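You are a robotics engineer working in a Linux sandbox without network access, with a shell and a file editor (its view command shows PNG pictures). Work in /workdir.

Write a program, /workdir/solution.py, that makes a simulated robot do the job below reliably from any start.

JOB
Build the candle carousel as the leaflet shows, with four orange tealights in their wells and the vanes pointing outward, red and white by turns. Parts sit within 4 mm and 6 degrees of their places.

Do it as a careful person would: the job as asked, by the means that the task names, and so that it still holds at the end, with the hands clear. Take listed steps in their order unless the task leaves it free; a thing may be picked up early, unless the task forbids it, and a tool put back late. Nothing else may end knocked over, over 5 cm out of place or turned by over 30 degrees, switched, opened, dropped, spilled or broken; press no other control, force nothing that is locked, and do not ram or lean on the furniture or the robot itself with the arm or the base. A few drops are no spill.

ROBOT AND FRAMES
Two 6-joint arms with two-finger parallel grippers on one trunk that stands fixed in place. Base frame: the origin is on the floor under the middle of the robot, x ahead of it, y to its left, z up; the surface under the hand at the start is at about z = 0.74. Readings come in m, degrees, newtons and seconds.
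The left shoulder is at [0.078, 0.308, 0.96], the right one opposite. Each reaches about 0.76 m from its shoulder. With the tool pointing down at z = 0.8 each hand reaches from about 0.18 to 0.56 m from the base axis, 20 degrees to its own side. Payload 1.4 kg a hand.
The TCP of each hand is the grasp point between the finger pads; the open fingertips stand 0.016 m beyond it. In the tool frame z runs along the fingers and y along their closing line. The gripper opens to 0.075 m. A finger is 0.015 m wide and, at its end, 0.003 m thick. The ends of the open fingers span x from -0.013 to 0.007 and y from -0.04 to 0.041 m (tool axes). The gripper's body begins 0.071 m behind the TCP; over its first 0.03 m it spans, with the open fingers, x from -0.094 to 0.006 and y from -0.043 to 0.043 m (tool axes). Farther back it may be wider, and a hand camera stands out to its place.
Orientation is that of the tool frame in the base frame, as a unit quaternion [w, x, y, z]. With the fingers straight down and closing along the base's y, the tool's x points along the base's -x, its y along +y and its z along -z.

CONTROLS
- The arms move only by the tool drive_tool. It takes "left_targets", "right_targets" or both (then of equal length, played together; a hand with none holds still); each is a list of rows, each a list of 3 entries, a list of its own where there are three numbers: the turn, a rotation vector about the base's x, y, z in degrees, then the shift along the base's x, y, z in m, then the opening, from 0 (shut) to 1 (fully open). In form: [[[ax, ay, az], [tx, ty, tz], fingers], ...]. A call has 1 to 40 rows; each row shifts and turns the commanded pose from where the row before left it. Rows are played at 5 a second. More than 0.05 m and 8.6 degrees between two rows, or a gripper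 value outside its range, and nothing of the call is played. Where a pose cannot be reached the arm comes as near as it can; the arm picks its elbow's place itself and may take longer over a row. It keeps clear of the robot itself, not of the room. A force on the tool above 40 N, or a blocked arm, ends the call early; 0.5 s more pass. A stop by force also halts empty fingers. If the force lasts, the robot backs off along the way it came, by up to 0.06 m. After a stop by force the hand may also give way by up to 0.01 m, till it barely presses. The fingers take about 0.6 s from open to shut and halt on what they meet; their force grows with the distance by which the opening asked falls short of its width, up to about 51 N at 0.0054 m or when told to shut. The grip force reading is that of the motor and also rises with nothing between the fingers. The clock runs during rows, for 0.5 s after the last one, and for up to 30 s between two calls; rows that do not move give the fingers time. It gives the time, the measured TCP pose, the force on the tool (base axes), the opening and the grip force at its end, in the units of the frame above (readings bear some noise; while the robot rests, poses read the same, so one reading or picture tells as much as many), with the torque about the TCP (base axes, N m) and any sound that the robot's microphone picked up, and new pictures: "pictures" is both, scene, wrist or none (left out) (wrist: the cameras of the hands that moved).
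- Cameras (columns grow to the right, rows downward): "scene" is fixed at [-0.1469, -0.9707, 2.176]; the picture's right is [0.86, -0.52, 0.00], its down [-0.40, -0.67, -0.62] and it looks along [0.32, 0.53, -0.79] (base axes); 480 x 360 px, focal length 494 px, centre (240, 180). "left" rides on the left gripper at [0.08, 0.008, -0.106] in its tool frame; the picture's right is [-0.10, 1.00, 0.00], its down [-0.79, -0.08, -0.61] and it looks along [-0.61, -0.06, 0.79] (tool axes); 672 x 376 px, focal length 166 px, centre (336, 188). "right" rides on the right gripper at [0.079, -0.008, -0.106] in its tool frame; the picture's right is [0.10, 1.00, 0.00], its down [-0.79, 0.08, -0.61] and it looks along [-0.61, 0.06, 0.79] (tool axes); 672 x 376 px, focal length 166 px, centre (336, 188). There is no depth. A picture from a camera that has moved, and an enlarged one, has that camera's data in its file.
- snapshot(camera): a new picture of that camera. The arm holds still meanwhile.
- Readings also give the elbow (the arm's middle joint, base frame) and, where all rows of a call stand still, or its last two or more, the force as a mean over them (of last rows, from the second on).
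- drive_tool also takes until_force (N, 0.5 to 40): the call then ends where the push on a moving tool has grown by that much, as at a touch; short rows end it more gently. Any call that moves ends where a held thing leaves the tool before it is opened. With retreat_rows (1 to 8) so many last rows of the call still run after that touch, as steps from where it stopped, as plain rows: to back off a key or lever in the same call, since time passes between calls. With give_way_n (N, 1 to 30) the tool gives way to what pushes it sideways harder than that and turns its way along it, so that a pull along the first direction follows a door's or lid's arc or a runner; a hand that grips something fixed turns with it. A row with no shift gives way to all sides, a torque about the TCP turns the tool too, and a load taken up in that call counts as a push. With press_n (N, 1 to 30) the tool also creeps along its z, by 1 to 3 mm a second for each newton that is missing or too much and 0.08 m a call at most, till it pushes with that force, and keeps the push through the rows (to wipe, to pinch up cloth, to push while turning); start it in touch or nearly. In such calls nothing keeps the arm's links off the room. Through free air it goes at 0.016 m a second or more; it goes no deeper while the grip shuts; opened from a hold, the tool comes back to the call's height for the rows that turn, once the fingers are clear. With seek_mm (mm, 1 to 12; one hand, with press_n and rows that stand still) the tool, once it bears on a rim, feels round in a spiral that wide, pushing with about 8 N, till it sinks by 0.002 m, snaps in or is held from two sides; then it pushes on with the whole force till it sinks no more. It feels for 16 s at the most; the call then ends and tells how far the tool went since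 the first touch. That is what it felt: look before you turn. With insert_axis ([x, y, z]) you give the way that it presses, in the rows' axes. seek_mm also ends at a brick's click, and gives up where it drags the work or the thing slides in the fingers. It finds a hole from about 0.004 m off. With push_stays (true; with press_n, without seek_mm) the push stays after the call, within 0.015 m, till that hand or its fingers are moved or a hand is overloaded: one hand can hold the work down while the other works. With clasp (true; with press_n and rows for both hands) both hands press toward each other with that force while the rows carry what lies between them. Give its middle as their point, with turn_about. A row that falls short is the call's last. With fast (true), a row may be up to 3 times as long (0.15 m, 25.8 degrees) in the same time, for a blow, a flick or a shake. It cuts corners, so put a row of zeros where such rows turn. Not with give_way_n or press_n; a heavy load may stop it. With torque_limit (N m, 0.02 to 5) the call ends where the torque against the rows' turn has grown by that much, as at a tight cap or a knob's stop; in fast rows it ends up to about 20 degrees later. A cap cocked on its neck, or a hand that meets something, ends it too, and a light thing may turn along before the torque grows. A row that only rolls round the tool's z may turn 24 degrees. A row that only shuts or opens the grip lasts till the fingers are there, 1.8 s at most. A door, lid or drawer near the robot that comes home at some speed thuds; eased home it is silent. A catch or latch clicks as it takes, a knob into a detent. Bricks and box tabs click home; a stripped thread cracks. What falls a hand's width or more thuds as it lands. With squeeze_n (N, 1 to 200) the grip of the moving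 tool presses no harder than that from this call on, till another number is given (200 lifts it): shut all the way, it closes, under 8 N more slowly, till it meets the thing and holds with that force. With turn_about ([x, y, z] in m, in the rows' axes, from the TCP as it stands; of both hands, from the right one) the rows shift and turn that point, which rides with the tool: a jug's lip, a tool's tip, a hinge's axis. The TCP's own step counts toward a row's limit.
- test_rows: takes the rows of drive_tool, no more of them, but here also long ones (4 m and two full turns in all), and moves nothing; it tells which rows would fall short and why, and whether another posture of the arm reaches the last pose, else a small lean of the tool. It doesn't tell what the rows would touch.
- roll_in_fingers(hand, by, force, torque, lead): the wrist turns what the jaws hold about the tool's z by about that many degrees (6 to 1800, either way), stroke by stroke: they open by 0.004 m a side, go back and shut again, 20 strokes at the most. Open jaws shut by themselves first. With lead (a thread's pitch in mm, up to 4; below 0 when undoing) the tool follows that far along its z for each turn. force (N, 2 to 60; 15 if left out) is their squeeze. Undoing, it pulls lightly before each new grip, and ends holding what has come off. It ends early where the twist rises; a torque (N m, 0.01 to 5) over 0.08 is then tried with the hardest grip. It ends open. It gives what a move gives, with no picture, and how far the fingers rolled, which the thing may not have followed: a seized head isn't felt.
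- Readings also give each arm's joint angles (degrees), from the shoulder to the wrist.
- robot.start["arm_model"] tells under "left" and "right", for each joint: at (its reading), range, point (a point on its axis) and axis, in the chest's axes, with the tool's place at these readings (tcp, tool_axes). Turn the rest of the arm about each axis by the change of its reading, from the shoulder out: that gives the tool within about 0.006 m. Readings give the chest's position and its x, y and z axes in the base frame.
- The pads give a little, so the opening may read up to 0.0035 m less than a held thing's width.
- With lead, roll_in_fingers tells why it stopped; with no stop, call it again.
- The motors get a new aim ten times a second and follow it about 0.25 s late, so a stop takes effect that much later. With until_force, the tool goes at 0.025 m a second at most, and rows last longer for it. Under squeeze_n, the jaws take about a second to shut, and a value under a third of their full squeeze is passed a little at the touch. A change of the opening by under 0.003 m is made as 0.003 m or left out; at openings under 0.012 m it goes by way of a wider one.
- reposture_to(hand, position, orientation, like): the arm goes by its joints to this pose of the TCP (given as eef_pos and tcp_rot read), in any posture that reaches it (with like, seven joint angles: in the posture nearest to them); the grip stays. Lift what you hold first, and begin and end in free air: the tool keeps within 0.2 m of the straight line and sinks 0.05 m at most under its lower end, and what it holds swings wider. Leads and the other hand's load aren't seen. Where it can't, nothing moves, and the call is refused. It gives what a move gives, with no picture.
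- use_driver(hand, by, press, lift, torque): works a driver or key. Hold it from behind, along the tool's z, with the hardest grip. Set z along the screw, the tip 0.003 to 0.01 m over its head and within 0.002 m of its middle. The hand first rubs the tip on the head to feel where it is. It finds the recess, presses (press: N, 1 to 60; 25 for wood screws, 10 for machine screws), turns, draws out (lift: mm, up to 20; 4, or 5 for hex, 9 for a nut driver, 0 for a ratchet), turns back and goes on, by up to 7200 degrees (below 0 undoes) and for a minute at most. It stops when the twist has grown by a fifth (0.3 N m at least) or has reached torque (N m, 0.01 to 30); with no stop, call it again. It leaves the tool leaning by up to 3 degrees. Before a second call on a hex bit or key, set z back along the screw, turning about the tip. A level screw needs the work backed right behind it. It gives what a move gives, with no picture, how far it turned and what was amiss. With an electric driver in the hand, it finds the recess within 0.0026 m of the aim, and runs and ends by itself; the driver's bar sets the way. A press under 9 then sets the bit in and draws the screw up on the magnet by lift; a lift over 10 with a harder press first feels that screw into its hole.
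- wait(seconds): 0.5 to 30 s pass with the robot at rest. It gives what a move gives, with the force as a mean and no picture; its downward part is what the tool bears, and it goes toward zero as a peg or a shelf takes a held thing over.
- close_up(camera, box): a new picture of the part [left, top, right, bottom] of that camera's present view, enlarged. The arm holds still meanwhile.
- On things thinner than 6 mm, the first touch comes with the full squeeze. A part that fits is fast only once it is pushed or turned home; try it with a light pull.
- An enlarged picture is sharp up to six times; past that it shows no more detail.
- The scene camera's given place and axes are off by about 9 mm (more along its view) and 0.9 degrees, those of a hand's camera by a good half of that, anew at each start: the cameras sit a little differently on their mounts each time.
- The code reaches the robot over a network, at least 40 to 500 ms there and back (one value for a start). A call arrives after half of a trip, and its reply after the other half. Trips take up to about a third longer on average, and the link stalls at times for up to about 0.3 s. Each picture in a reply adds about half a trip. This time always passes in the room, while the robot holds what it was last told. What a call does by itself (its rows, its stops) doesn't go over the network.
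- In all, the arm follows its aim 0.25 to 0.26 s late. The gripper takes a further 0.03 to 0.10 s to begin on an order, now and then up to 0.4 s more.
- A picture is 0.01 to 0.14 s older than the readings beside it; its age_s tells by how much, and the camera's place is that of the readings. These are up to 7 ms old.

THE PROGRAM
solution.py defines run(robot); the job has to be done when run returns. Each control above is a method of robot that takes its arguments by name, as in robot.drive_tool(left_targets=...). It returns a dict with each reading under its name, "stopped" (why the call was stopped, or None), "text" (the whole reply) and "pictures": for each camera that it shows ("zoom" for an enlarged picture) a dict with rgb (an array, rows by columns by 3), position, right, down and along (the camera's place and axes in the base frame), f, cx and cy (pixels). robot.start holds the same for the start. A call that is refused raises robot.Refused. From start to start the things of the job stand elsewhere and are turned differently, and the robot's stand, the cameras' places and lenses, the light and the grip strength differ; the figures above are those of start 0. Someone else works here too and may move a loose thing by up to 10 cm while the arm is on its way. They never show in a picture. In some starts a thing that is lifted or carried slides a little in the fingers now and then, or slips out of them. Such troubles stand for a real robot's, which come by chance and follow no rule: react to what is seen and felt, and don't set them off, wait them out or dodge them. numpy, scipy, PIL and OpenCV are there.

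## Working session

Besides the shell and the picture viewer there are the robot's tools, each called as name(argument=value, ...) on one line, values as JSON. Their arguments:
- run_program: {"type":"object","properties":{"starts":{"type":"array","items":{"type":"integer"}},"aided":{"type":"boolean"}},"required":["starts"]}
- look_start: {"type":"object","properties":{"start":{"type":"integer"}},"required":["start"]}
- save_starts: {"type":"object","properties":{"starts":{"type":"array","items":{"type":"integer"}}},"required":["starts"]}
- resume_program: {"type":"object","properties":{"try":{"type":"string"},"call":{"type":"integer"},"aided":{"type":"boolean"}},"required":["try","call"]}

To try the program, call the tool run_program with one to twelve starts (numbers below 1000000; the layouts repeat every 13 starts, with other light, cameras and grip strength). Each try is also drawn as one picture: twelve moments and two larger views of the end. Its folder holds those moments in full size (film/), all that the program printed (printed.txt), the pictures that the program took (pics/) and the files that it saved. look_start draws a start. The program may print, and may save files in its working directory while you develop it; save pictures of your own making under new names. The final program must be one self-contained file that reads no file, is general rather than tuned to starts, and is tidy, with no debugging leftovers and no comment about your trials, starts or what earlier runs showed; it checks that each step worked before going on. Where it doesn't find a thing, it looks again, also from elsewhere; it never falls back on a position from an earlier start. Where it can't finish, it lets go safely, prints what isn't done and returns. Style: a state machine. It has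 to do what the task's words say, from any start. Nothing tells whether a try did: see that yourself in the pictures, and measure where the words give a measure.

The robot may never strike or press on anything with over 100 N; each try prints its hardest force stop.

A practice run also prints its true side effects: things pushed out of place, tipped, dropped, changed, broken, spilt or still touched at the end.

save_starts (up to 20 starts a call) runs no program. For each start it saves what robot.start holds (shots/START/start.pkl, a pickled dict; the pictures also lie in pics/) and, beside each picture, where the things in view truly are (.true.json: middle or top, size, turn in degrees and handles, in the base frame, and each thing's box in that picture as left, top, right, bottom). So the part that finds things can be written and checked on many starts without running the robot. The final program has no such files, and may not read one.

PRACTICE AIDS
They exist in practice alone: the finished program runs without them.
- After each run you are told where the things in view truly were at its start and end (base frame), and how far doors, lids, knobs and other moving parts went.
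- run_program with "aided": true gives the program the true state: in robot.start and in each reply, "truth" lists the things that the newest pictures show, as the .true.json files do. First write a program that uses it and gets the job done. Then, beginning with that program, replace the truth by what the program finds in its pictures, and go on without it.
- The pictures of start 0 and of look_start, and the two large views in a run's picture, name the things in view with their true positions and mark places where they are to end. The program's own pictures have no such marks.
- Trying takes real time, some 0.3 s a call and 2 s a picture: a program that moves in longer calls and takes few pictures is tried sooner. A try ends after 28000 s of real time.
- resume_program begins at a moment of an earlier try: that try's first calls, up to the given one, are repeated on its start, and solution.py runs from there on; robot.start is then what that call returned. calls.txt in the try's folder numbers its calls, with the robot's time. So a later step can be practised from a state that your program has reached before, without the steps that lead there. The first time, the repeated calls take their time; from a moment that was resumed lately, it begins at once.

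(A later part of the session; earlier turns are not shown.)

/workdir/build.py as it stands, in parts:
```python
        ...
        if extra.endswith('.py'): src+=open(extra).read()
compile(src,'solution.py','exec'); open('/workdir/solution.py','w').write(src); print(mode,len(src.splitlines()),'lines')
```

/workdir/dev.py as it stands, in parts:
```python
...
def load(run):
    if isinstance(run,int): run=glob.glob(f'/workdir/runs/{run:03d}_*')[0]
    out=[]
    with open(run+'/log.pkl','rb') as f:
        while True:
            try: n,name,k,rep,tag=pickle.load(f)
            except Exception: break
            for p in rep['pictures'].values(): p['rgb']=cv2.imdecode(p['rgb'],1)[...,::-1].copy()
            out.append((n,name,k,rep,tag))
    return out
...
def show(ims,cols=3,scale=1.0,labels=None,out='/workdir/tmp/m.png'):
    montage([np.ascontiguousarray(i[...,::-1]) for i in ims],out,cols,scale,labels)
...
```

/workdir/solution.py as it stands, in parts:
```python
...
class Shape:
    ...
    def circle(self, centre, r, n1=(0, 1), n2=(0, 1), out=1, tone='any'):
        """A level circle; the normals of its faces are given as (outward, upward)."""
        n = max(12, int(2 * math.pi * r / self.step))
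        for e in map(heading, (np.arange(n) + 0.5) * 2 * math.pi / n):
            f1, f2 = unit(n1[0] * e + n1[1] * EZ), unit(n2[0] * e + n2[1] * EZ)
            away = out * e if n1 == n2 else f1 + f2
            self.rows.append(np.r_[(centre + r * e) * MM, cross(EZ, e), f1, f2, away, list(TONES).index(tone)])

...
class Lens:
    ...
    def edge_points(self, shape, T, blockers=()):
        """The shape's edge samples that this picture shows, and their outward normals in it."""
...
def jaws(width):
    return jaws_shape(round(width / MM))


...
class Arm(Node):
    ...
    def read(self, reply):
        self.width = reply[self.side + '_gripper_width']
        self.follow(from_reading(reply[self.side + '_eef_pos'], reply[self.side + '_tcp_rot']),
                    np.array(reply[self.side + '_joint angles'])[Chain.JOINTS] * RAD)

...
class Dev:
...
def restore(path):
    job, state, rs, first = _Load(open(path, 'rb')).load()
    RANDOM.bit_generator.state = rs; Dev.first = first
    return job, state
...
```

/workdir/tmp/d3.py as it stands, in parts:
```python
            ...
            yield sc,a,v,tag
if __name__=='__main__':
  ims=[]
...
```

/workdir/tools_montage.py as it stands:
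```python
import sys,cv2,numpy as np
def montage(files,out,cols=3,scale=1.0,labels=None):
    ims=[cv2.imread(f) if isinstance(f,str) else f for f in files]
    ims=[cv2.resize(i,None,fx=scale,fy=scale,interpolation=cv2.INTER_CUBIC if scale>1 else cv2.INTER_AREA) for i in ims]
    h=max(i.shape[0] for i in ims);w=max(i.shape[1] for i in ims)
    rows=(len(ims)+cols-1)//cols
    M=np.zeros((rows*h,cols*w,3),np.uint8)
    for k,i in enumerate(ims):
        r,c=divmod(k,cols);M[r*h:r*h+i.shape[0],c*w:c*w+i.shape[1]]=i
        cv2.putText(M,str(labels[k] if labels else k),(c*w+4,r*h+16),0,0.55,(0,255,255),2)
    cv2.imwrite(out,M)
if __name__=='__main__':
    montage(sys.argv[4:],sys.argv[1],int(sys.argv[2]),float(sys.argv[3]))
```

```bash
cd /workdir && cat runs/014_start0/printed.txt; head -150 runs/014_start0/notes.txt | cut -c1-190
```

```text
0 state GET_BEARINGS None clock 0.0 real 0 cpu 1
1 move left [  8.55 -16.68  -0.63   5.82  -1.35  22.42] [-0.28 -1.12 -0.38 -0.1   0.07  0.08]
2 move right [-26.71 -16.9   11.63  -4.53  -0.37 -12.01] [ 0.28 -0.51 -0.02 -0.18  0.15  0.08]
3 move left [ 26.78  10.21 -14.8    1.29   2.85  11.58] [ 0.    0.28  0.43 -0.4  -0.14 -0.11]
5 find base [ 0.45 -0.06  0.76] 0.9
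6 move left [ 26.5   34.84 -20.06 -23.29   8.72   7.52] [-0.06 -0.29 -0.41  0.2  -0.26 -0.05]
7 measure left base ok sup 1.00 shown 2.56 sur 1.5 r 0.34 [-2.33  2.17  0.55 -0.06  0.15 -0.1 ]
9 measure left left ok sup 0.99 shown 0.40 sur 4.1 r 0.15 [-1.6  -3.8   1.16  0.4  -0.53  0.16]
10 move left [  3.11 -13.29  23.5  -25.18 -14.24  42.97] [-0.06  0.57  0.    0.05 -0.06 -0.15]
11 measure left base ok sup 1.00 shown 2.59 sur 0.4 r 0.34 [ 0.37 -0.85  0.99 -0.15  0.02 -0.04]
13 measure left left ok sup 0.98 shown 0.50 sur 0.5 r 0.15 [-0.06  0.03  0.1   0.07  0.02  0.16]
14 move left [   1.33   10.97   -9.67   -7.72    4.36 -125.35] [ 0.08 -0.12  0.01 -0.17  0.06 -0.06]
15 measure left base ok sup 1.00 shown 2.81 sur 1.5 r 0.32 [-1.54 -0.98  0.13 -0.02  0.06 -0.06]
17 measure left left ok sup 0.97 shown 0.47 sur 0.4 r 0.15 [-0.06  0.02  0.09 -0.02 -0.02  0.01]
18 move left [ -4.22  13.51 -34.79  42.52 -13.73  -5.22] [ 0.14 -0.59  0.61 -0.08  0.15 -0.03]
19 measure left base ok sup 1.00 shown 2.81 sur 1.4 r 0.34 [-0.82 -1.21 -0.24 -0.04 -0.07 -0.19]
20 move left [  1.04 -44.    90.94 -82.06  -2.02 -21.04] [-0.15 -0.79 -0.01  0.87 -0.09  0.05]
21 measure left base ok sup 1.00 shown 2.81 sur 0.9 r 0.36 [ 1.02 -0.45  0.3   0.06 -0.11  0.18]
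23 move left [-23.81  19.23 -22.1    3.06 -24.12 175.72] [ 0.06  0.55 -0.44 -0.81  0.03  0.36]
24 measure left base ok sup 1.00 shown 2.73 sur 0.2 r 0.35 [ 0.29  0.49 -0.09  0.09 -0.09  0.07]
25 move left [-30.4  -28.85 -12.82  93.6   39.06 -85.52] [-0.28 -0.2  -0.62  0.42 -0.01 -0.18]
26 move right [ 25.94   9.6  -15.11   1.3    2.77  11.58] [-0.07  0.57 -0.33  0.22 -0.15 -0.13]
28 measure right base ok sup 0.99 shown 2.59 sur 1.4 r 0.50 [-6.19 -0.81 -2.37  0.43  1.8  -1.98]
29 move right [ 24.41  16.36   7.25 -37.64  -2.18  14.13] [-0.13 -0.31  0.27  0.14 -0.09  0.05]
30 measure right base ok sup 1.00 shown 2.81 sur 2.0 r 0.32 [-2.03 -0.25  1.35  0.38  0.1  -0.27]
32 measure right right ok sup 0.98 shown 0.39 sur 2.8 r 0.15 [ 1.6  -0.1   4.17  0.69 -0.26 -0.31]
33 move right [-12.25 -18.14  38.03 -52.01 -12.57 -90.4 ] [-0.1  -0.16 -0.24  0.48 -0.21 -0.06]
34 measure right base ok sup 1.00 shown 2.59 sur 2.1 r 0.32 [-1.64  1.8   0.   -0.02  0.28  0.05]
36 measure right right ok sup 0.96 shown 0.51 sur 0.1 r 0.15 [-0.05  0.04 -0.02  0.03  0.05  0.04]
37 move right [ -2.27  29.4  -57.63  65.58   7.16  12.9 ] [ 0.01 -0.34  0.28 -0.25 -0.17 -0.04]
38 measure right base ok sup 1.00 shown 2.81 sur 1.1 r 0.35 [-1.56  0.1  -1.24 -0.11  0.15  0.19]
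40 measure right right ok sup 0.91 shown 0.54 sur 0.6 r 0.15 [-0.01 -0.1   0.14  0.01  0.    0.09]
41 move right [ 11.05 -22.67  52.43 -55.65  24.3  147.64] [-0.03  0.56  0.18 -0.37 -0.1  -0.47]
42 measure right base ok sup 1.00 shown 2.59 sur 1.1 r 0.29 [ 0.33 -0.14  0.6   0.2   0.02 -0.05]
43 move right [-25.09  -4.47   0.21  10.05 -48.65 -44.6 ] [-0.03  0.06 -0.03 -0.31 -0.01  0.17]
44 measure right base ok sup 1.00 shown 2.75 sur 1.2 r 0.32 [ 1.2  -0.25 -0.27 -0.14 -0.15  0.1 ]
45 move right [ 51.29   4.42  -7.52   4.85  76.82 -94.45] [ 0.09  0.26 -0.24  0.31  0.41  0.16]
46 measure right base ok sup 1.00 shown 2.81 sur 2.0 r 0.36 [-1.25  1.95 -0.45  0.31  0.23 -0.1 ]
47 move right [-72.22 -13.48 -17.49  64.82 -46.89  45.91] [ 0.14 -0.37  0.04  0.07  0.11  0.04]
47 state SURVEY None clock 113.8 real 69 cpu 4
48 move left [ 42.21  17.21  -0.47 -40.02   2.23  40.66] [ 0.02  0.42 -0.25  0.05 -0.05 -0.15]
49 measure left base NO sup 1.00 shown 0.05 sur -1.0 r 0.39 [ 0.45  0.87 -0.36  0.08 -0.02  0.06]
49 find leaflet [ 0.7  -0.05  0.75] 0.58
49 find vane board [0.48 0.22 0.76] 0.47
49 find vane board [0.57 0.66 0.76] 0.16
49 find spindle board [0.48 0.22 0.76] 0.71
49 find hub [0.53 0.15 0.76] 0.92
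49 find tree [0.41 0.15 0.76] 0.88
49 find tealight [0.49 0.33 0.76] 0.93
49 find tealight [0.43 0.21 0.76] 0.95
49 find tealight [0.55 0.24 0.76] 0.9
49 find tealight [0.37 0.26 0.76] 0.57
49 find finial [0.62 0.24 0.76] 0.87
49 find spindle [0.37 0.25 0.76] 0
49 find spindle [0.61 0.31 0.76] 0.67
49 find white vane [0.38 0.22 0.76] 0.46
50 move left [-13.82  29.46 -38.31  11.67   3.55 -50.17] [-0.05 -0.3   0.41  0.08 -0.13  0.28]
51 measure left base ok sup 0.98 shown 1.64 sur 1.6 r 0.43 [-2.04 -0.31 -0.4   0.14  0.18 -0.19]
51 find tealight [ 0.51 -0.24  0.76] 0.56
51 find red vane [ 0.54 -0.29  0.76] 0.85
51 find white vane [ 0.55 -0.41  0.76] 0.58
51 find white vane [ 0.8  -0.23  0.76] 0.51
51 find white vane [ 0.76 -0.2   0.76] 0.54
52 move left [18.64  0.36 -1.49 -5.73 -5.07 33.33] [ 0.09  0.3  -0.65  0.49 -0.04 -0.05]
53 measure left base ok sup 0.98 shown 1.40 sur 1.7 r 0.31 [ 1.17  1.04 -0.26  0.09 -0.04  0.16]
53 find vane board [0.58 0.15 0.76] 0
53 find tealight [ 0.51 -0.24  0.76] 0.55
53 find red vane [ 0.66 -0.55  0.76] 0.62
53 find white vane [ 0.63 -0.49  0.76] 0.63
53 find white vane [ 0.57 -0.39  0.76] 0.59
53 find white vane [ 0.48 -0.25  0.76] 0.42
53 find white vane [ 0.77 -0.49  0.76] 0.71
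54 move left [-46.52 -47.1   41.29  32.94  -0.4  -23.65] [ 0.05 -0.16  0.41 -0.37 -0.12 -0.3 ]
55 move right [-10.46  23.76  -8.26 -21.4    7.38  14.07] [-0.   -0.5   0.14 -0.1  -0.12  0.03]
56 measure right base NO sup 0.35 shown 0.09 sur -1.0 r 0.47 [ 2.52 -0.56  1.05 -0.05 -0.27 -0.11]
56 find vane board [ 0.43 -0.36  0.76] 0.63
56 find red vane [ 0.48 -0.41  0.76] 0.92
56 find red vane [ 0.63 -0.62  0.76] 0.62
56 find red vane [ 0.62 -0.51  0.76] 0.66
56 find red vane [ 0.72 -0.51  0.76] 0.51
56 find red vane [ 0.8  -0.57  0.76] 0.47
56 find white vane [ 0.48 -0.29  0.76] 0.91
56 find white vane [ 0.56 -0.41  0.76] 0.91
56 find white vane [ 0.57 -0.62  0.76] 0.55
56 find white vane [ 0.66 -0.49  0.76] 0.63
56 find white vane [ 0.57 -0.51  0.76] 0.61
56 find white vane [ 0.34 -0.4   0.76] 0.55
57 move right [ 20.12  19.58 -22.04 -16.72 -14.95  35.  ] [-0.11 -0.22 -0.49  0.43  0.07 -0.28]
58 measure right base NO sup 0.00 shown 0.00 sur -1.0 r 0.32 [0. 0. 0. 0. 0. 0.]
58 find red vane [ 0.63 -0.51  0.76] 0.61
58 find red vane [ 0.71 -0.51  0.76] 0.54
58 find red vane [ 0.62 -0.6   0.76] 0.55
58 find white vane [ 0.67 -0.48  0.76] 0.63
58 find white vane [ 0.58 -0.5   0.76] 0.55
58 find white vane [ 0.58 -0.62  0.76] 0.51
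58 find white vane [ 0.58 -0.56  0.76] 0.49
59 move right [ 22.66  -0.92  -0.55   6.49   2.59 -45.23] [ 0.08  0.69 -0.24  0.16 -0.08  0.1 ]
60 measure right base ok sup 1.00 shown 1.51 sur 0.4 r 0.28 [-0.25 -0.57 -0.98 -0.08  0.09 -0.04]
60 find tealight [0.63 0.31 0.76] 0.36
60 find red vane [ 0.71 -0.51  0.76] 0.53
60 find red vane [ 0.8  -0.59  0.76] 0.56
60 find red vane [ 0.8  -0.51  0.76] 0.57
60 find red vane [ 0.75 -0.1   0.76] 0.46
60 find white vane [ 0.66 -0.48  0.76] 0.61
60 find white vane [ 0.77 -0.48  0.76] 0.63
60 find white vane [ 0.72 -0.48  0.76] 0.61
61 move right [-32.13 -42.04  31.43  31.06   5.14  -3.69] [-0.27 -0.51  0.06 -0.12 -0.16 -0.61]
61 missing ['tealight', 'red vane', 'white vane']
61 things 
   base [481.75 -82.64 753.  ] z[ 0. -0.  1.] yaw 17 true[471. -81. 753.] d[10.75 -1.64 -0.  ] yaw -163.0 tilt 0 
   leaflet [803.75  63.54 868.57] z[-0.  0.  1.] yaw 0 
   vane board [ 469.01 -331.01  752.02] z[-0.  0.  1.] yaw -2 true[ 461. -326.  752.] d[ 8.01 -5.01  0.02] yaw -92.0 tilt 0 
   spindle board [501.34 214.01 755.43] z[0. 0. 1.] yaw 2 
   hub [518.62 146.85 761.7 ] z[0. 0. 1.] yaw 6 true[504. 146. 764.] d[14.62  0.85 -2.3 ] yaw 6.0 tilt 0 
   tree [404.13 148.11 788.5 ] z[-0.  0.  1.] yaw 0 true[393. 147. 787.] d[11.13  1.11  1.5 ] yaw 177.0 tilt 0 
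   tealight [483.75 322.24 756.61] z[ 0.01 -0.01  1.  ] yaw 0 true[472. 322. 756.] d[11.75  0.24  0.61] yaw -46.0 tilt 0 
   tealight [424.89 207.63 756.78] z[0.03 0.02 1.  ] yaw -0 true[413. 207. 756.] d[11.89  0.63  0.78] yaw 8.0 tilt 0 
   tealight [540.33 229.49 762.63] z[0.   0.02 1.  ] yaw -0 true[535. 232. 756.] d[ 5.33 -2.51  6.63] yaw -134.0 tilt 0 
   finial [624.61 236.85 765.88] z[0.87 0.32 0.39] yaw -23 true[583. 225. 786.] d[ 41.61  11.85 -20.12] yaw -88.0 tilt 0 
   spindle [700.28 360.24 750.45] z[0.85 0.53 0.07] yaw -52 true[581. 295. 826.] d[119.28  65.24 -75.55] yaw -88.0 tilt 1 
   red vane [ 566.21 -303.57  752.11] z[-0.13 -0.51  0.85] yaw 175 true[ 556. -300.  752.] d[10.21 -3.57  0.11] yaw 175.0 tilt 31 
   white vane [ 474.56 -274.82  768.07] z[-0.02 -0.01  1.  ] yaw -93 true[ 467. -268.  765.] d[ 7.56 -6.82  3.07] yaw -92.0 tilt 2 
   red vane [ 471.65 -385.85  765.76] z[-0.02  0.03  1.  ] yaw -95 true[ 464. -380.  765.] d[ 7.65 -5.85  0.76] yaw -92.0 tilt 2 
   white vane [ 550.64 -389.18  766.84] z[-0.04 -0.04  1.  ] yaw -92 true[ 544. -383.  765.] d[ 6.64 -6.18  1.84] yaw -92.0 tilt 2
61 state CHOOSE None clock 192.0 real 157 cpu 47
61 state LOCATE tealight clock 192.0 real 157 cpu 47
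62 move left [ 31.94  33.69  12.93 -64.87   5.24 -12.95] [-0.14  0.06 -0.05 -0.22  0.28  0.15]
63 inspect tealight 0.96
63 measure left tealight ok sup 1.00 shown 0.90 sur 0.0 r 0.16 [ 0.02  0.   -0.03  0.05  0.01 -0.01]
64 move left [ 6.25  2.9  -6.35  8.99 20.68 59.07] [-0.06 -0.25  0.79 -0.24 -0.07 -0.17]
65 inspect tealight 0.96
65 measure left tealight ok sup 1.00 shown 0.90 sur 0.3 r 0.16 [ 0.64  0.52 -0.85  0.06 -0.1   0.01]
65 things 
   tealight [426.44 208.64 755.34] z[-0.  0.  1.] yaw -0 true[413. 207. 756.] d[13.44  1.64 -0.66] yaw 8.0 tilt 0
65 state PICK tealight clock None real 163 cpu 48
65 plan 0 0.02 1
67 move left [ -9.11  -3.32  10.44  -4.84 -28.46 -50.65] [ 0.08 -0.07 -0.57 -0.18  1.38  0.86]
68 measure left tealight ok sup 1.00 shown 0.90 sur 7.4 r 0.17 [-1.14 -2.75 -0.59 -0.14  0.46 -0.15]
69 move left [ 0.18  4.26 -0.29 -3.08 -1.67 -0.41] [-0.22  0.17  0.17 -0.36 -0.05 -0.25]
70 measure left tealight ok sup 1.00 shown 0.90 sur 2.2 r 0.16 [ 1.12 -0.26  0.    0.15 -0.45 -0.  ]
71 move left [ 0.37  2.72 -0.8  -2.17  0.2   0.36] [-0.09  0.19 -0.14  0.43 -0.1  -0.33]
72 move left [ 0.   -0.16  0.   -0.27 -0.46  0.  ] [-0.07  0.12  0.01 -0.02  0.14 -0.  ]
73 move left [ 0.   -0.12  0.   -0.01 -0.25  0.  ] [-0.03  0.09  0.    0.02  0.05  0.  ]
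74 move left [ 0.   -0.    0.   -0.01 -0.    0.28] [-0.06  0.    0.    0.01 -0.08 -0.2 ]
74 grasp left tealight err(tool) [-0.49 -0.22 -0.42 -0.61 -0.08  0.08] q [ 13.5   30.63 118.16  11.53  86.77  -5.93] G [-4.62  1.68 23.54] [ 0.32 -0.12 -0.94]
76 move left [-0.02 -5.1  -2.1   7.21 -0.01 -0.02] [0.03 0.69 0.13 0.45 0.02 0.03]
77 measure left tealight ok sup 0.98 shown 0.73 sur 2.0 r 0.14 [ 0.57 -0.46 -0.58  0.69 -0.68 -0.03]
77 state CARRY tealight clock None real 182 cpu 48
77 state FIT tealight clock None real 182 cpu 48
78 move left [ 30.43  22.64 -42.26  18.59   2.5    7.35] [ 0.05 -0.37  0.48 -0.51 -0.5   0.05]
```

```bash
cd /workdir && sed -n '151,215p' runs/014_start0/notes.txt | cut -c1-260; echo ...; grep -E 'pushed|enter|seated|state' runs/014_start0/notes.txt | tail -22 | cut -c1-260
```

```text
79 measure left tealight ok sup 0.90 shown 0.73 sur 0.8 r 0.15 [-0.09  0.14 -0.23  0.57  0.37 -0.02]
80 measure left tealight ok sup 0.90 shown 0.73 sur 0.1 r 0.15 [ 0.03 -0.05 -0.06  0.09  0.02 -0.  ]
80 measure left base ok sup 0.99 shown 0.97 sur 0.7 r 0.23 [-0.48 -0.38  0.5  -0.07  0.11 -0.11]
81 move right [ 27.21  49.38 -11.19 -58.87 -33.91 -24.38] [-0.1  -0.04  0.17  0.03 -0.16  0.15]
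82 measure right tealight NO sup 0.40 shown 0.50 sur -1.0 r 0.20 [ 1.76  1.1   2.56 -0.02 -0.19 -0.07]
82 track tealight -0.06 1.0 [-3.01  2.56  1.98 -0.61  0.05  1.66]
82 measure right base ok sup 0.90 shown 1.14 sur 2.1 r 0.19 [-1.08 -0.01  0.49 -0.14 -0.05  0.03]
83 measure left tealight ok sup 0.94 shown 0.73 sur 0.1 r 0.15 [-0.04  0.02  0.    0.08  0.05 -0.  ]
83 measure left base ok sup 1.00 shown 0.94 sur 0.8 r 0.23 [-0.    0.15  0.1  -0.02  0.05 -0.01]
83 steer 12 [  0.86   1.55 -14.93   0.17  -0.41   0.05]
84 move left [ 0.    1.83 -0.   -1.12 -0.   -1.85] [-0.08 -0.41 -0.1  -0.03 -0.11  0.31]
84 steer 12 [-0.85  1.27 -4.26 -0.33 -0.28  1.5 ]
85 move left [ 0.    0.46  0.   -0.01 -0.   -0.33] [-0.07  0.06 -0.02 -0.01  0.01 -0.07]
85 steer 12 [-0.25 -0.18  0.05 -0.76 -0.53  1.84]
86 move left [ 0.   -0.01  0.   -0.01 -0.    0.36] [-0.02  0.    0.    0.01 -0.    0.02]
86 steer 12 [-0.12 -0.02  0.04 -0.66 -0.63  1.45]
87 measure right tealight NO sup 0.11 shown 0.54 sur -1.0 r 0.21 [-0.23  0.15  0.22 -0.02 -0.01  0.  ]
87 track tealight -0.01 1.0 [-2.35  2.15  1.8  -0.44 -0.05 -0.03]
87 measure right base ok sup 0.89 shown 0.68 sur 0.5 r 0.19 [-0.08 -0.1   0.01 -0.06 -0.03  0.  ]
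88 measure left tealight ok sup 1.00 shown 0.73 sur 0.2 r 0.15 [-0.01 -0.02  0.05 -0.07  0.02  0.  ]
88 measure left base ok sup 0.98 shown 0.73 sur 1.5 r 0.22 [-0.06  0.54 -0.31  0.01  0.13  0.05]
88 steer 8 [ 0.23  0.4  -4.35 -0.62 -0.58  1.53]
89 move left [ 0.    0.52  0.   -0.37 -0.   -0.47] [ 0.06  0.05 -0.09  0.08  0.07  0.18]
89 steer 8 [ 0.05  0.21 -0.27 -0.85 -0.62  1.82]
90 move left [ 0.   -0.01  0.   -0.02 -0.   -0.2 ] [-0.02  0.   -0.01  0.01 -0.08 -0.09]
90 steer 8 [-0.18  0.15 -0.38 -0.87 -0.57  2.1 ]
91 measure right tealight NO sup 0.15 shown 0.54 sur -1.0 r 0.21 [-0.13  0.1   0.12 -0.05 -0.01  0.01]
91 track tealight -0.09 1.0 [-1.99  1.93  1.84 -0.45 -0.01  0.  ]
91 measure right base ok sup 0.86 shown 0.65 sur 0.5 r 0.19 [0.01 0.05 0.07 0.02 0.   0.02]
92 measure left tealight ok sup 1.00 shown 0.73 sur 0.2 r 0.15 [-0.02 -0.02  0.03 -0.08  0.03  0.  ]
92 measure left base ok sup 0.98 shown 0.68 sur 0.2 r 0.21 [ 0.01 -0.09 -0.03 -0.04  0.04  0.01]
92 steer 8 [ 0.06 -0.06 -0.29 -0.9  -0.58  2.11]
92 enter left tip [-0.06  0.06  4.29] tilt [ 0.91  0.57 -0.  ] sd [0.3  0.34 0.33 0.22 0.22 1.28] q [43.88 51.17 74.26 35.84 88.63 -0.68] F None  true[407. -46. 780.] d[11.9  -3.13 -2.35] yaw -17.0 tilt 1
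92 steer -2 [  0.06  -0.06 -10.29  -0.9   -0.58   2.11]
93 height 1.1
93 steer -5 [-3.06  2.74 -6.13 -0.44 -0.12  2.06]
94 height -1.6
94 steer -5 [-1.41  1.92 -3.38 -0.33 -0.13  1.73]
95 pushed left tip [ 1.29 -1.6  -6.05] tilt [ 0.51  0.12 -0.  ] sd [0.61 0.62 0.64 0.24 0.24 1.28] q [43.93 52.03 75.29 33.34 88.7  -0.55] F [-4.0, 3.2, 4.0]  true[408. -48. 770.] d[12.19 -2.73 -2.69] yaw -16.0 tilt 3
98 move left [-0.1  -5.62  2.4   3.23 -0.04 -0.1 ] [ 0.01  0.62 -0.03  0.15  0.08  0.01]
98 state CHECK tealight clock 268.2 real 222 cpu 50
99 measure left base ok sup 1.00 shown 0.78 sur 1.1 r 0.23 [ 0.35 -0.73  0.55 -0.07 -0.17 -0.04]
99 measure left tealight ok sup 1.00 shown 0.90 sur 2.2 r 0.17 [ 0.08  0.51 -2.22 -0.36 -0.18 -0.  ]
100 measure right base ok sup 0.87 shown 0.87 sur 0.5 r 0.19 [ 0.   -0.08  0.08  0.05 -0.1   0.  ]
100 measure right tealight ok sup 1.00 shown 0.90 sur 5.4 r 0.21 [-0.99  1.37  1.58 -0.25 -0.04 -3.85]
100 seated tealight [2.52 0.15] [ 0.2  -0.28 -2.5  -0.09 -0.12  0.  ]  true[408. -48. 767.] d[11.02 -1.36 -0.14] yaw -16.0 tilt 0
100 state CHOOSE tealight clock None real 223 cpu 50
100 state LOCATE tealight clock None real 223 cpu 50
101 move right [-26.75 -48.65  11.06  59.03  34.11  24.93] [ 0.29 -0.11 -0.04  0.18 -0.03  0.52]
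102 move left [-46.21 -19.67  30.69 -27.98  -6.9    4.86] [-0.15 -0.4   0.03  0.19 -0.34 -0.04]
103 inspect tealight 0.93
103 measure left tealight ok sup 1.00 shown 0.90 sur 0.0 r 0.16 [-0.02  0.02  0.02  0.07  0.06  0.04]
104 move left [ -3.67  18.14 -30.87  31.01 -13.   -49.11] [ 0.17  0.41 -0.51  0.39  0.12  0.1 ]
105 inspect tealight 0.95
105 measure left tealight ok sup 1.00 shown 0.90 sur 0.0 r 0.16 [ 0.02 -0.23 -0.33 -0.02 -0.02 -0.  ]
105 things 
   tealight [483.59 321.33 754.44] z[0. 0. 1.] yaw 0 true[472. 322. 756.] d[11.59 -0.67 -1.56] yaw -46.0 tilt 0
105 state PICK tealight clock None real 232 cpu 51
105 plan 0 0.02 1
107 move left [  2.39 -19.16  43.32 -35.94  19.68  41.87] [-0.3   0.01  0.03  0.   -0.35 -0.18]
108 measure left tealight ok sup 1.00 shown 0.90 sur 1.3 r 0.18 [ 2.19  0.51  0.93  0.1  -0.22  0.03]
109 move left [ 0.6   4.57 -2.14 -2.83  0.57  0.24] [-0.09  0.13  0.21  0.1  -0.07  0.22]
110 measure left tealight ok sup 0.97 shown 0.90 sur 0.6 r 0.16 [ 0.73  0.01  0.26 -0.03  0.    0.01]
111 move left [ 0.23  3.03 -1.82 -1.67  0.08 -0.14] [ 0.05  0.01  0.21 -0.17  0.28 -0.11]
112 move left [ 0.   -0.    0.   -0.21 -0.01  0.45] [ 0.01  0.   -0.02  0.2   0.04  0.04]
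...
98 state CHECK tealight clock 268.2 real 222 cpu 50
100 seated tealight [2.52 0.15] [ 0.2  -0.28 -2.5  -0.09 -0.12  0.  ]  true[408. -48. 767.] d[11.02 -1.36 -0.14] yaw -16.0 tilt 0
100 state CHOOSE tealight clock None real 223 cpu 50
100 state LOCATE tealight clock None real 223 cpu 50
105 state PICK tealight clock None real 232 cpu 51
118 state CARRY tealight clock None real 250 cpu 51
118 state FIT tealight clock None real 250 cpu 51
138 enter left tip [-0.25  0.16  4.18] tilt [-0.39 -0.16  0.  ] sd [0.14 0.13 0.12 0.16 0.17 1.28] q [35.04 54.46 71.86 23.6  89.56  0.26] F None  true[503. -18. 777.] d[11.6  -1.52  0.53] yaw -82.0 tilt 0
140 pushed left tip [ 1.86 -0.79 -1.35] tilt [-0.65 -0.34  0.  ] sd [0.34 0.28 0.39 0.17 0.18 1.28] q [34.97 55.29 71.75 22.59 89.55  0.46] F [-6.0, 5.7, 5.3]  true[505. -19. 773.] d[11.69 -1.44 -1.  ] yaw -82.0 tilt 1
143 state CHECK tealight clock 355.2 real 288 cpu 52
145 seated tealight [2.08 0.1 ] [ 0.52 -0.04 -2.01 -0.07 -0.08  0.  ]  true[504. -18. 767.] d[11.41 -1.78  0.34] yaw -83.0 tilt 0
145 state CHOOSE tealight clock None real 289 cpu 52
145 state LOCATE tealight clock None real 289 cpu 52
150 state PICK tealight clock None real 300 cpu 53
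163 state CARRY tealight clock None real 321 cpu 53
163 state FIT tealight clock None real 321 cpu 53
187 enter left tip [-0.23  0.37  3.95] tilt [-0.47  0.01  0.  ] sd [0.13 0.15 0.12 0.17 0.16 1.28] q [48.29 64.09 52.85 33.18 86.6  -3.5 ] F None  true[ 438. -143.  777.] d[ 9.53 -2.18  0.3 ] yaw -176.0 tilt 0
189 pushed left tip [ 0.41 -0.32 -4.34] tilt [-0.44 -0.03  0.  ] sd [0.32 0.35 0.44 0.18 0.17 1.28] q [48.31 65.06 52.87 32.19 86.66 -3.48] F [-4.9, 4.7, 5.5]  true[ 439. -144.  770.] d[ 9.17 -1.87 -0.99] yaw -176.0 tilt 0
192 state CHECK tealight clock 452.4 real 363 cpu 54
194 seated tealight [2.27 0.16] [ 0.51 -0.59 -2.13 -0.16 -0.05  0.  ]  true[ 439. -144.  767.] d[ 9.14 -2.19  0.21] yaw -176.0 tilt 0
194 state CHOOSE tealight clock None real 364 cpu 54
194 state FINISH tealight clock None real 364 cpu 54
```

```bash
cd /workdir && cat > rp.py <<'E'
"""Offline replay: rp.replay(run, upto, hook) runs the try's own solution.py on its log."""
from dev import *
import io,os
class Done(BaseException): pass
def entries(run):
    out=[]
    with open(run+'/log.pkl','rb') as f:
        while True:
            try: out.append(pickle.load(f))
            except Exception: break
    return out
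def dec(rep):
    rep=dict(rep); rep['pictures']={c:{**p,'rgb':cv2.imdecode(p['rgb'],1)[...,::-1].copy()} for c,p in rep['pictures'].items()}; return rep
class Refused(Exception): pass
class Player:
    Refused=Refused
    def __init__(s,L,n,upto): s.L={e[0]:e for e in L}; s.n=n; s.upto=upto; s.truth={}; s.last={}; s.start=dec(L[0][3])
    def __getattr__(s,name):
        if name.startswith('_'): raise AttributeError(name)
        def call(**k):
            s.n+=1
            if s.n>s.upto or s.n>max(s.L): raise Done()
            if s.n not in s.L: raise Refused('replayed')
            e=s.L[s.n]
            if e[1]!=name: print('DESYNC',s.n,e[1],name); raise Done()
            rep=dec(e[3]); s.last=rep
            if rep.get('truth'): s.truth=rep['truth']
            return rep
        return call
def path(run): return run if '/' in str(run) else (f'runs/{run}' if '_' in str(run) else glob.glob(f'runs/{int(run):03d}_*')[0])
def module(run,own=True):
    import types
    m=types.ModuleType('sol'); sys.modules['sol']=m
    exec(compile(open(path(run)+'/solution.py' if own else 'solution.py').read(),'solution.py','exec'),m.__dict__); return m
def checkpoints(run): return sorted(int(os.path.basename(f)[3:-4]) for f in glob.glob(path(run)+'/cp_*.pkl'))
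def replay(run,first,upto,hook=None,own=True,quiet=True,m=None):
    m=m or module(run,own); n=max(c for c in checkpoints(run) if c<first or c==min(checkpoints(run)))
    m.Dev.robot=Player(entries(path(run)),n,upto); m.Dev.out=io.StringIO() if quiet else sys.stdout
    job,state=m.restore(f'{path(run)}/cp_{n}.pkl'); m.Dev.job=job
    m.Dev.hook=lambda tag,*a: hook and hook(m,m.Dev.robot.n,tag,*a)
    try: job.run(getattr(job,state))
    except Done: pass
    return m,job
def overlays(run,calls,own=True):
    ims={}
    def hook(m,n,tag,*a):
        if n in calls and tag in('measure','inspect','track','find'):
            fr=sys._getframe(3); view=fr.f_locals.get('view'); sc=m.Dev.job.scene
            ims[n]=(view,[(t.shape,t.T) for t in sc.things if t.known]+[(m.jaws(x.width),x.T) for x in sc.arms],view.C.copy())
    for n in calls:
        if n not in ims: m,job=replay(run,n,max(c for c in calls if c<n+25),hook,own)
    out=[]
    for n in calls:
        if n not in ims: continue
        view,items,C=ims[n]; view.C=C; im=np.clip(view.rgb,0,255).astype(np.uint8).copy()
        for k,it in enumerate(items):
            _,P,uv,nn,tone,ol=view.edge_points(*it,[b for b in items if b is not it])
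            for p in uv: cv2.circle(im,tuple(int(x) for x in p*16),14,[(0,255,0),(0,255,255),(255,0,255),(0,0,255)][k%4],-1,cv2.LINE_AA,4)
        out.append((n,im))
    return out
if __name__=='__main__':
    run=sys.argv[1]; calls=[int(x) for x in sys.argv[2].split(',')]; mode=sys.argv[3] if len(sys.argv)>3 else 'over'
    if mode=='raw':
        L={e[0]:e for e in entries(path(run))}; out=[(n,list(dec(L[n][3])['pictures'].values())[0]['rgb']) for n in calls]
    else: out=overlays(run,calls)
    k=len(out); show([i for n,i in out],1 if k==1 else 2 if k<=6 else 3,1.0 if k<=6 else 0.7,[str(n) for n,i in out])
E
./py rp.py 14 70,77,80,82,49,56
```

```text
(no output)
```

View /workdir/tmp/m.png

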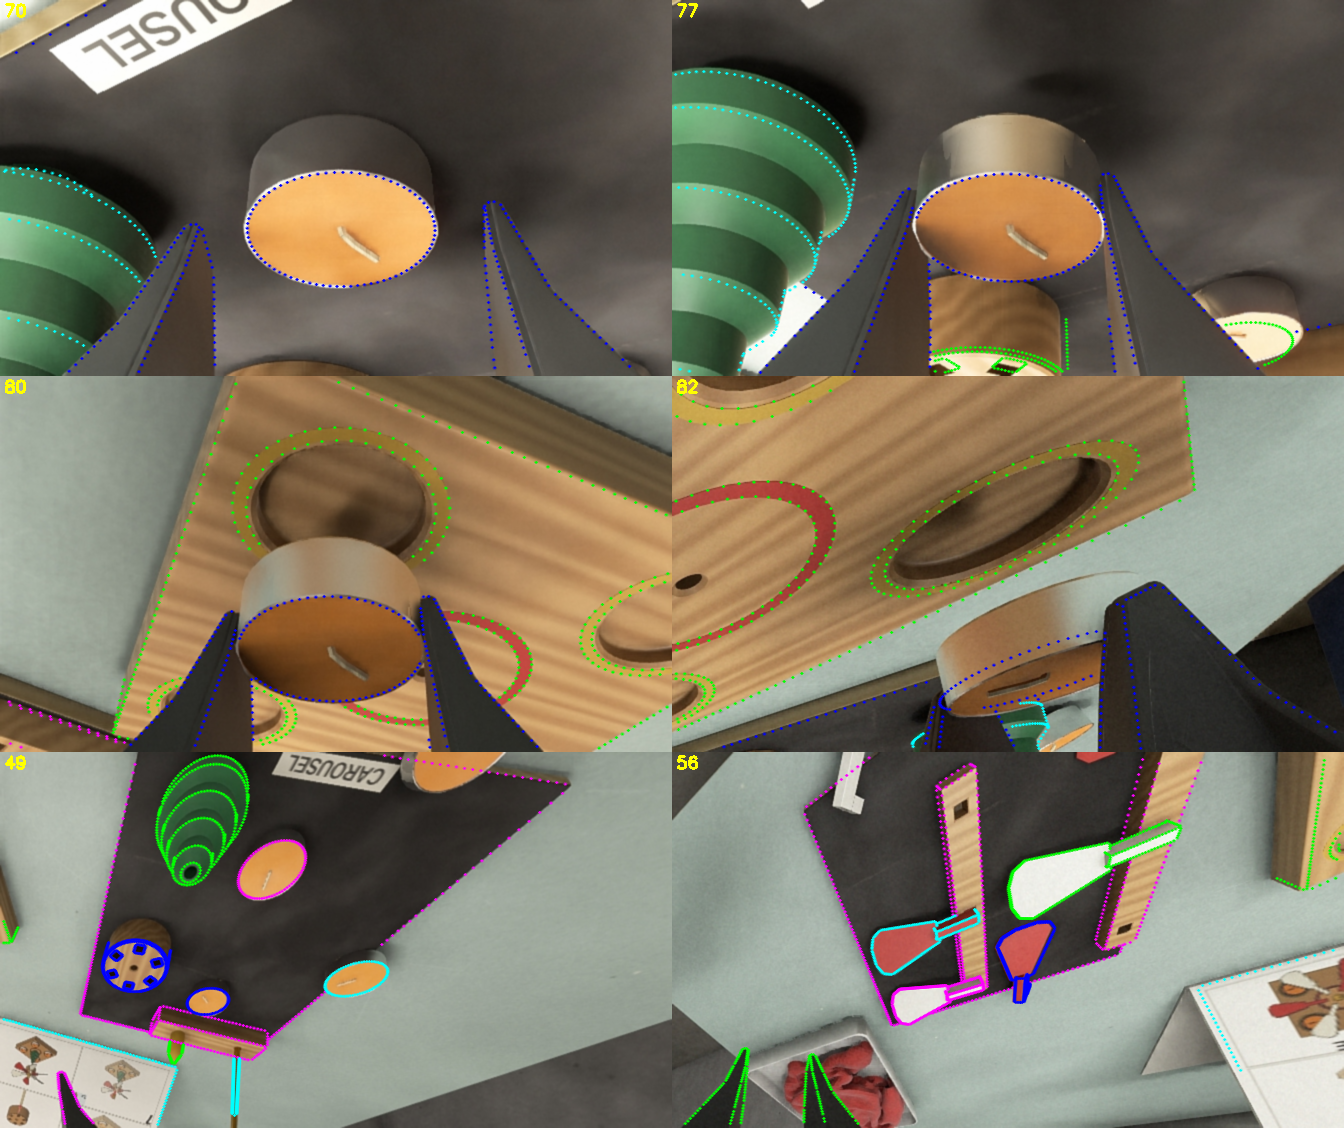

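```bash
cd /workdir && grep -E '^(13[6-9]|140|18[5-9]) ' runs/014_start0/notes.txt | grep -v measure | cut -c1-200; ./py - <<'E'
import re,numpy as np
np.set_printoptions(precision=2,suppress=True,linewidth=200)
D=[];M=[]
for l in open('/workdir/runs/014_start0/notes.txt'):
    if ' move ' in l:
        a,b=re.findall(r'\[([^\]]*)\]',l); D.append(np.array(a.split(),float)); M.append(np.array(b.split(),float))
D=np.array(D);M=np.array(M)
for lo,hi in ((0,0.04),(0.04,0.5),(0.5,2),(2,8),(8,200)):
    sel=(np.abs(D)>=lo)&(np.abs(D)<hi)
    print(lo,hi,sel.sum(0),'rms',np.array([np.sqrt((M[sel[:,j],j]**2).mean()) if sel[:,j].any() else 0 for j in range(6)]),'along',np.array([(M*np.sign(D))[sel[:,j],j].mean() if sel[:,j].any() else 0 for j in range(6)]))
E
```

```text
136 move left [ 0.   -0.    0.   -0.01 -0.   -0.25] [ 0.    0.05 -0.02 -0.07 -0.03 -0.17]
136 steer 8 [ 0.04 -0.05  0.06  0.4   0.15  2.1 ]
138 steer 8 [ 0.25 -0.16 -0.18  0.39  0.16  2.07]
138 enter left tip [-0.25  0.16  4.18] tilt [-0.39 -0.16  0.  ] sd [0.14 0.13 0.12 0.16 0.17 1.28] q [35.04 54.46 71.86 23.6  89.56  0.26] F None  true[503. -18. 777.] d[11.6  -1.52  0.53] yaw -82.0 t
138 steer -2 [  0.25  -0.16 -10.18   0.39   0.16   2.07]
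139 height 2.9
139 steer -5 [-1.8   0.84 -7.86  0.57  0.42  2.02]
140 pushed left tip [ 1.86 -0.79 -1.35] tilt [-0.65 -0.34  0.  ] sd [0.34 0.28 0.39 0.17 0.18 1.28] q [34.97 55.29 71.75 22.59 89.55  0.46] F [-6.0, 5.7, 5.3]  true[505. -19. 773.] d[11.69 -1.44 -1.  
185 move left [ 0.   -0.    0.   -0.01 -0.    0.38] [-0.01 -0.   -0.01  0.02 -0.01 -0.01]
185 steer 8 [-0.15 -0.03  0.17  0.54  0.    0.05]
187 steer 8 [ 0.23 -0.37  0.05  0.47 -0.01  0.11]
187 enter left tip [-0.23  0.37  3.95] tilt [-0.47  0.01  0.  ] sd [0.13 0.15 0.12 0.17 0.16 1.28] q [48.29 64.09 52.85 33.18 86.6  -3.5 ] F None  true[ 438. -143.  777.] d[ 9.53 -2.18  0.3 ] yaw -176
187 steer -2 [ 0.23 -0.37 -9.95  0.47 -0.01  0.11]
188 height -0.2
188 steer -5 [ 0.56 -0.84 -4.78  0.18 -0.19  0.08]
189 pushed left tip [ 0.41 -0.32 -4.34] tilt [-0.44 -0.03  0.  ] sd [0.32 0.35 0.44 0.18 0.17 1.28] q [48.31 65.06 52.87 32.19 86.66 -3.48] F [-4.9, 4.7, 5.5]  true[ 439. -144.  770.] d[ 9.17 -1.87 -0
0 0.04 [40 21 36 13 34 19] rms [0.04 0.05 0.07 0.04 0.05 0.05] along [ 0.    0.    0.   -0.02 -0.   -0.01]
0.04 0.5 [ 7 12  3 19 10 23] rms [0.13 0.19 0.18 0.2  0.15 0.16] along [-0.08 -0.02  0.02 -0.04 -0.02  0.01]
0.5 2 [ 4  6  9 11  9  7] rms [0.11 0.34 0.29 0.33 0.32 0.15] along [-0.01 -0.23  0.17  0.01  0.05 -0.06]
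2 8 [ 7 18 10 16 19  7] rms [0.15 0.27 0.34 0.37 0.2  0.29] along [-0.11 -0.05 -0.03 -0.03 -0.05  0.13]
8 200 [35 36 35 34 21 37] rms [0.18 0.47 0.36 0.3  0.35 0.25] along [-0.02  0.08 -0.04 -0.1  -0.1  -0.08]
```

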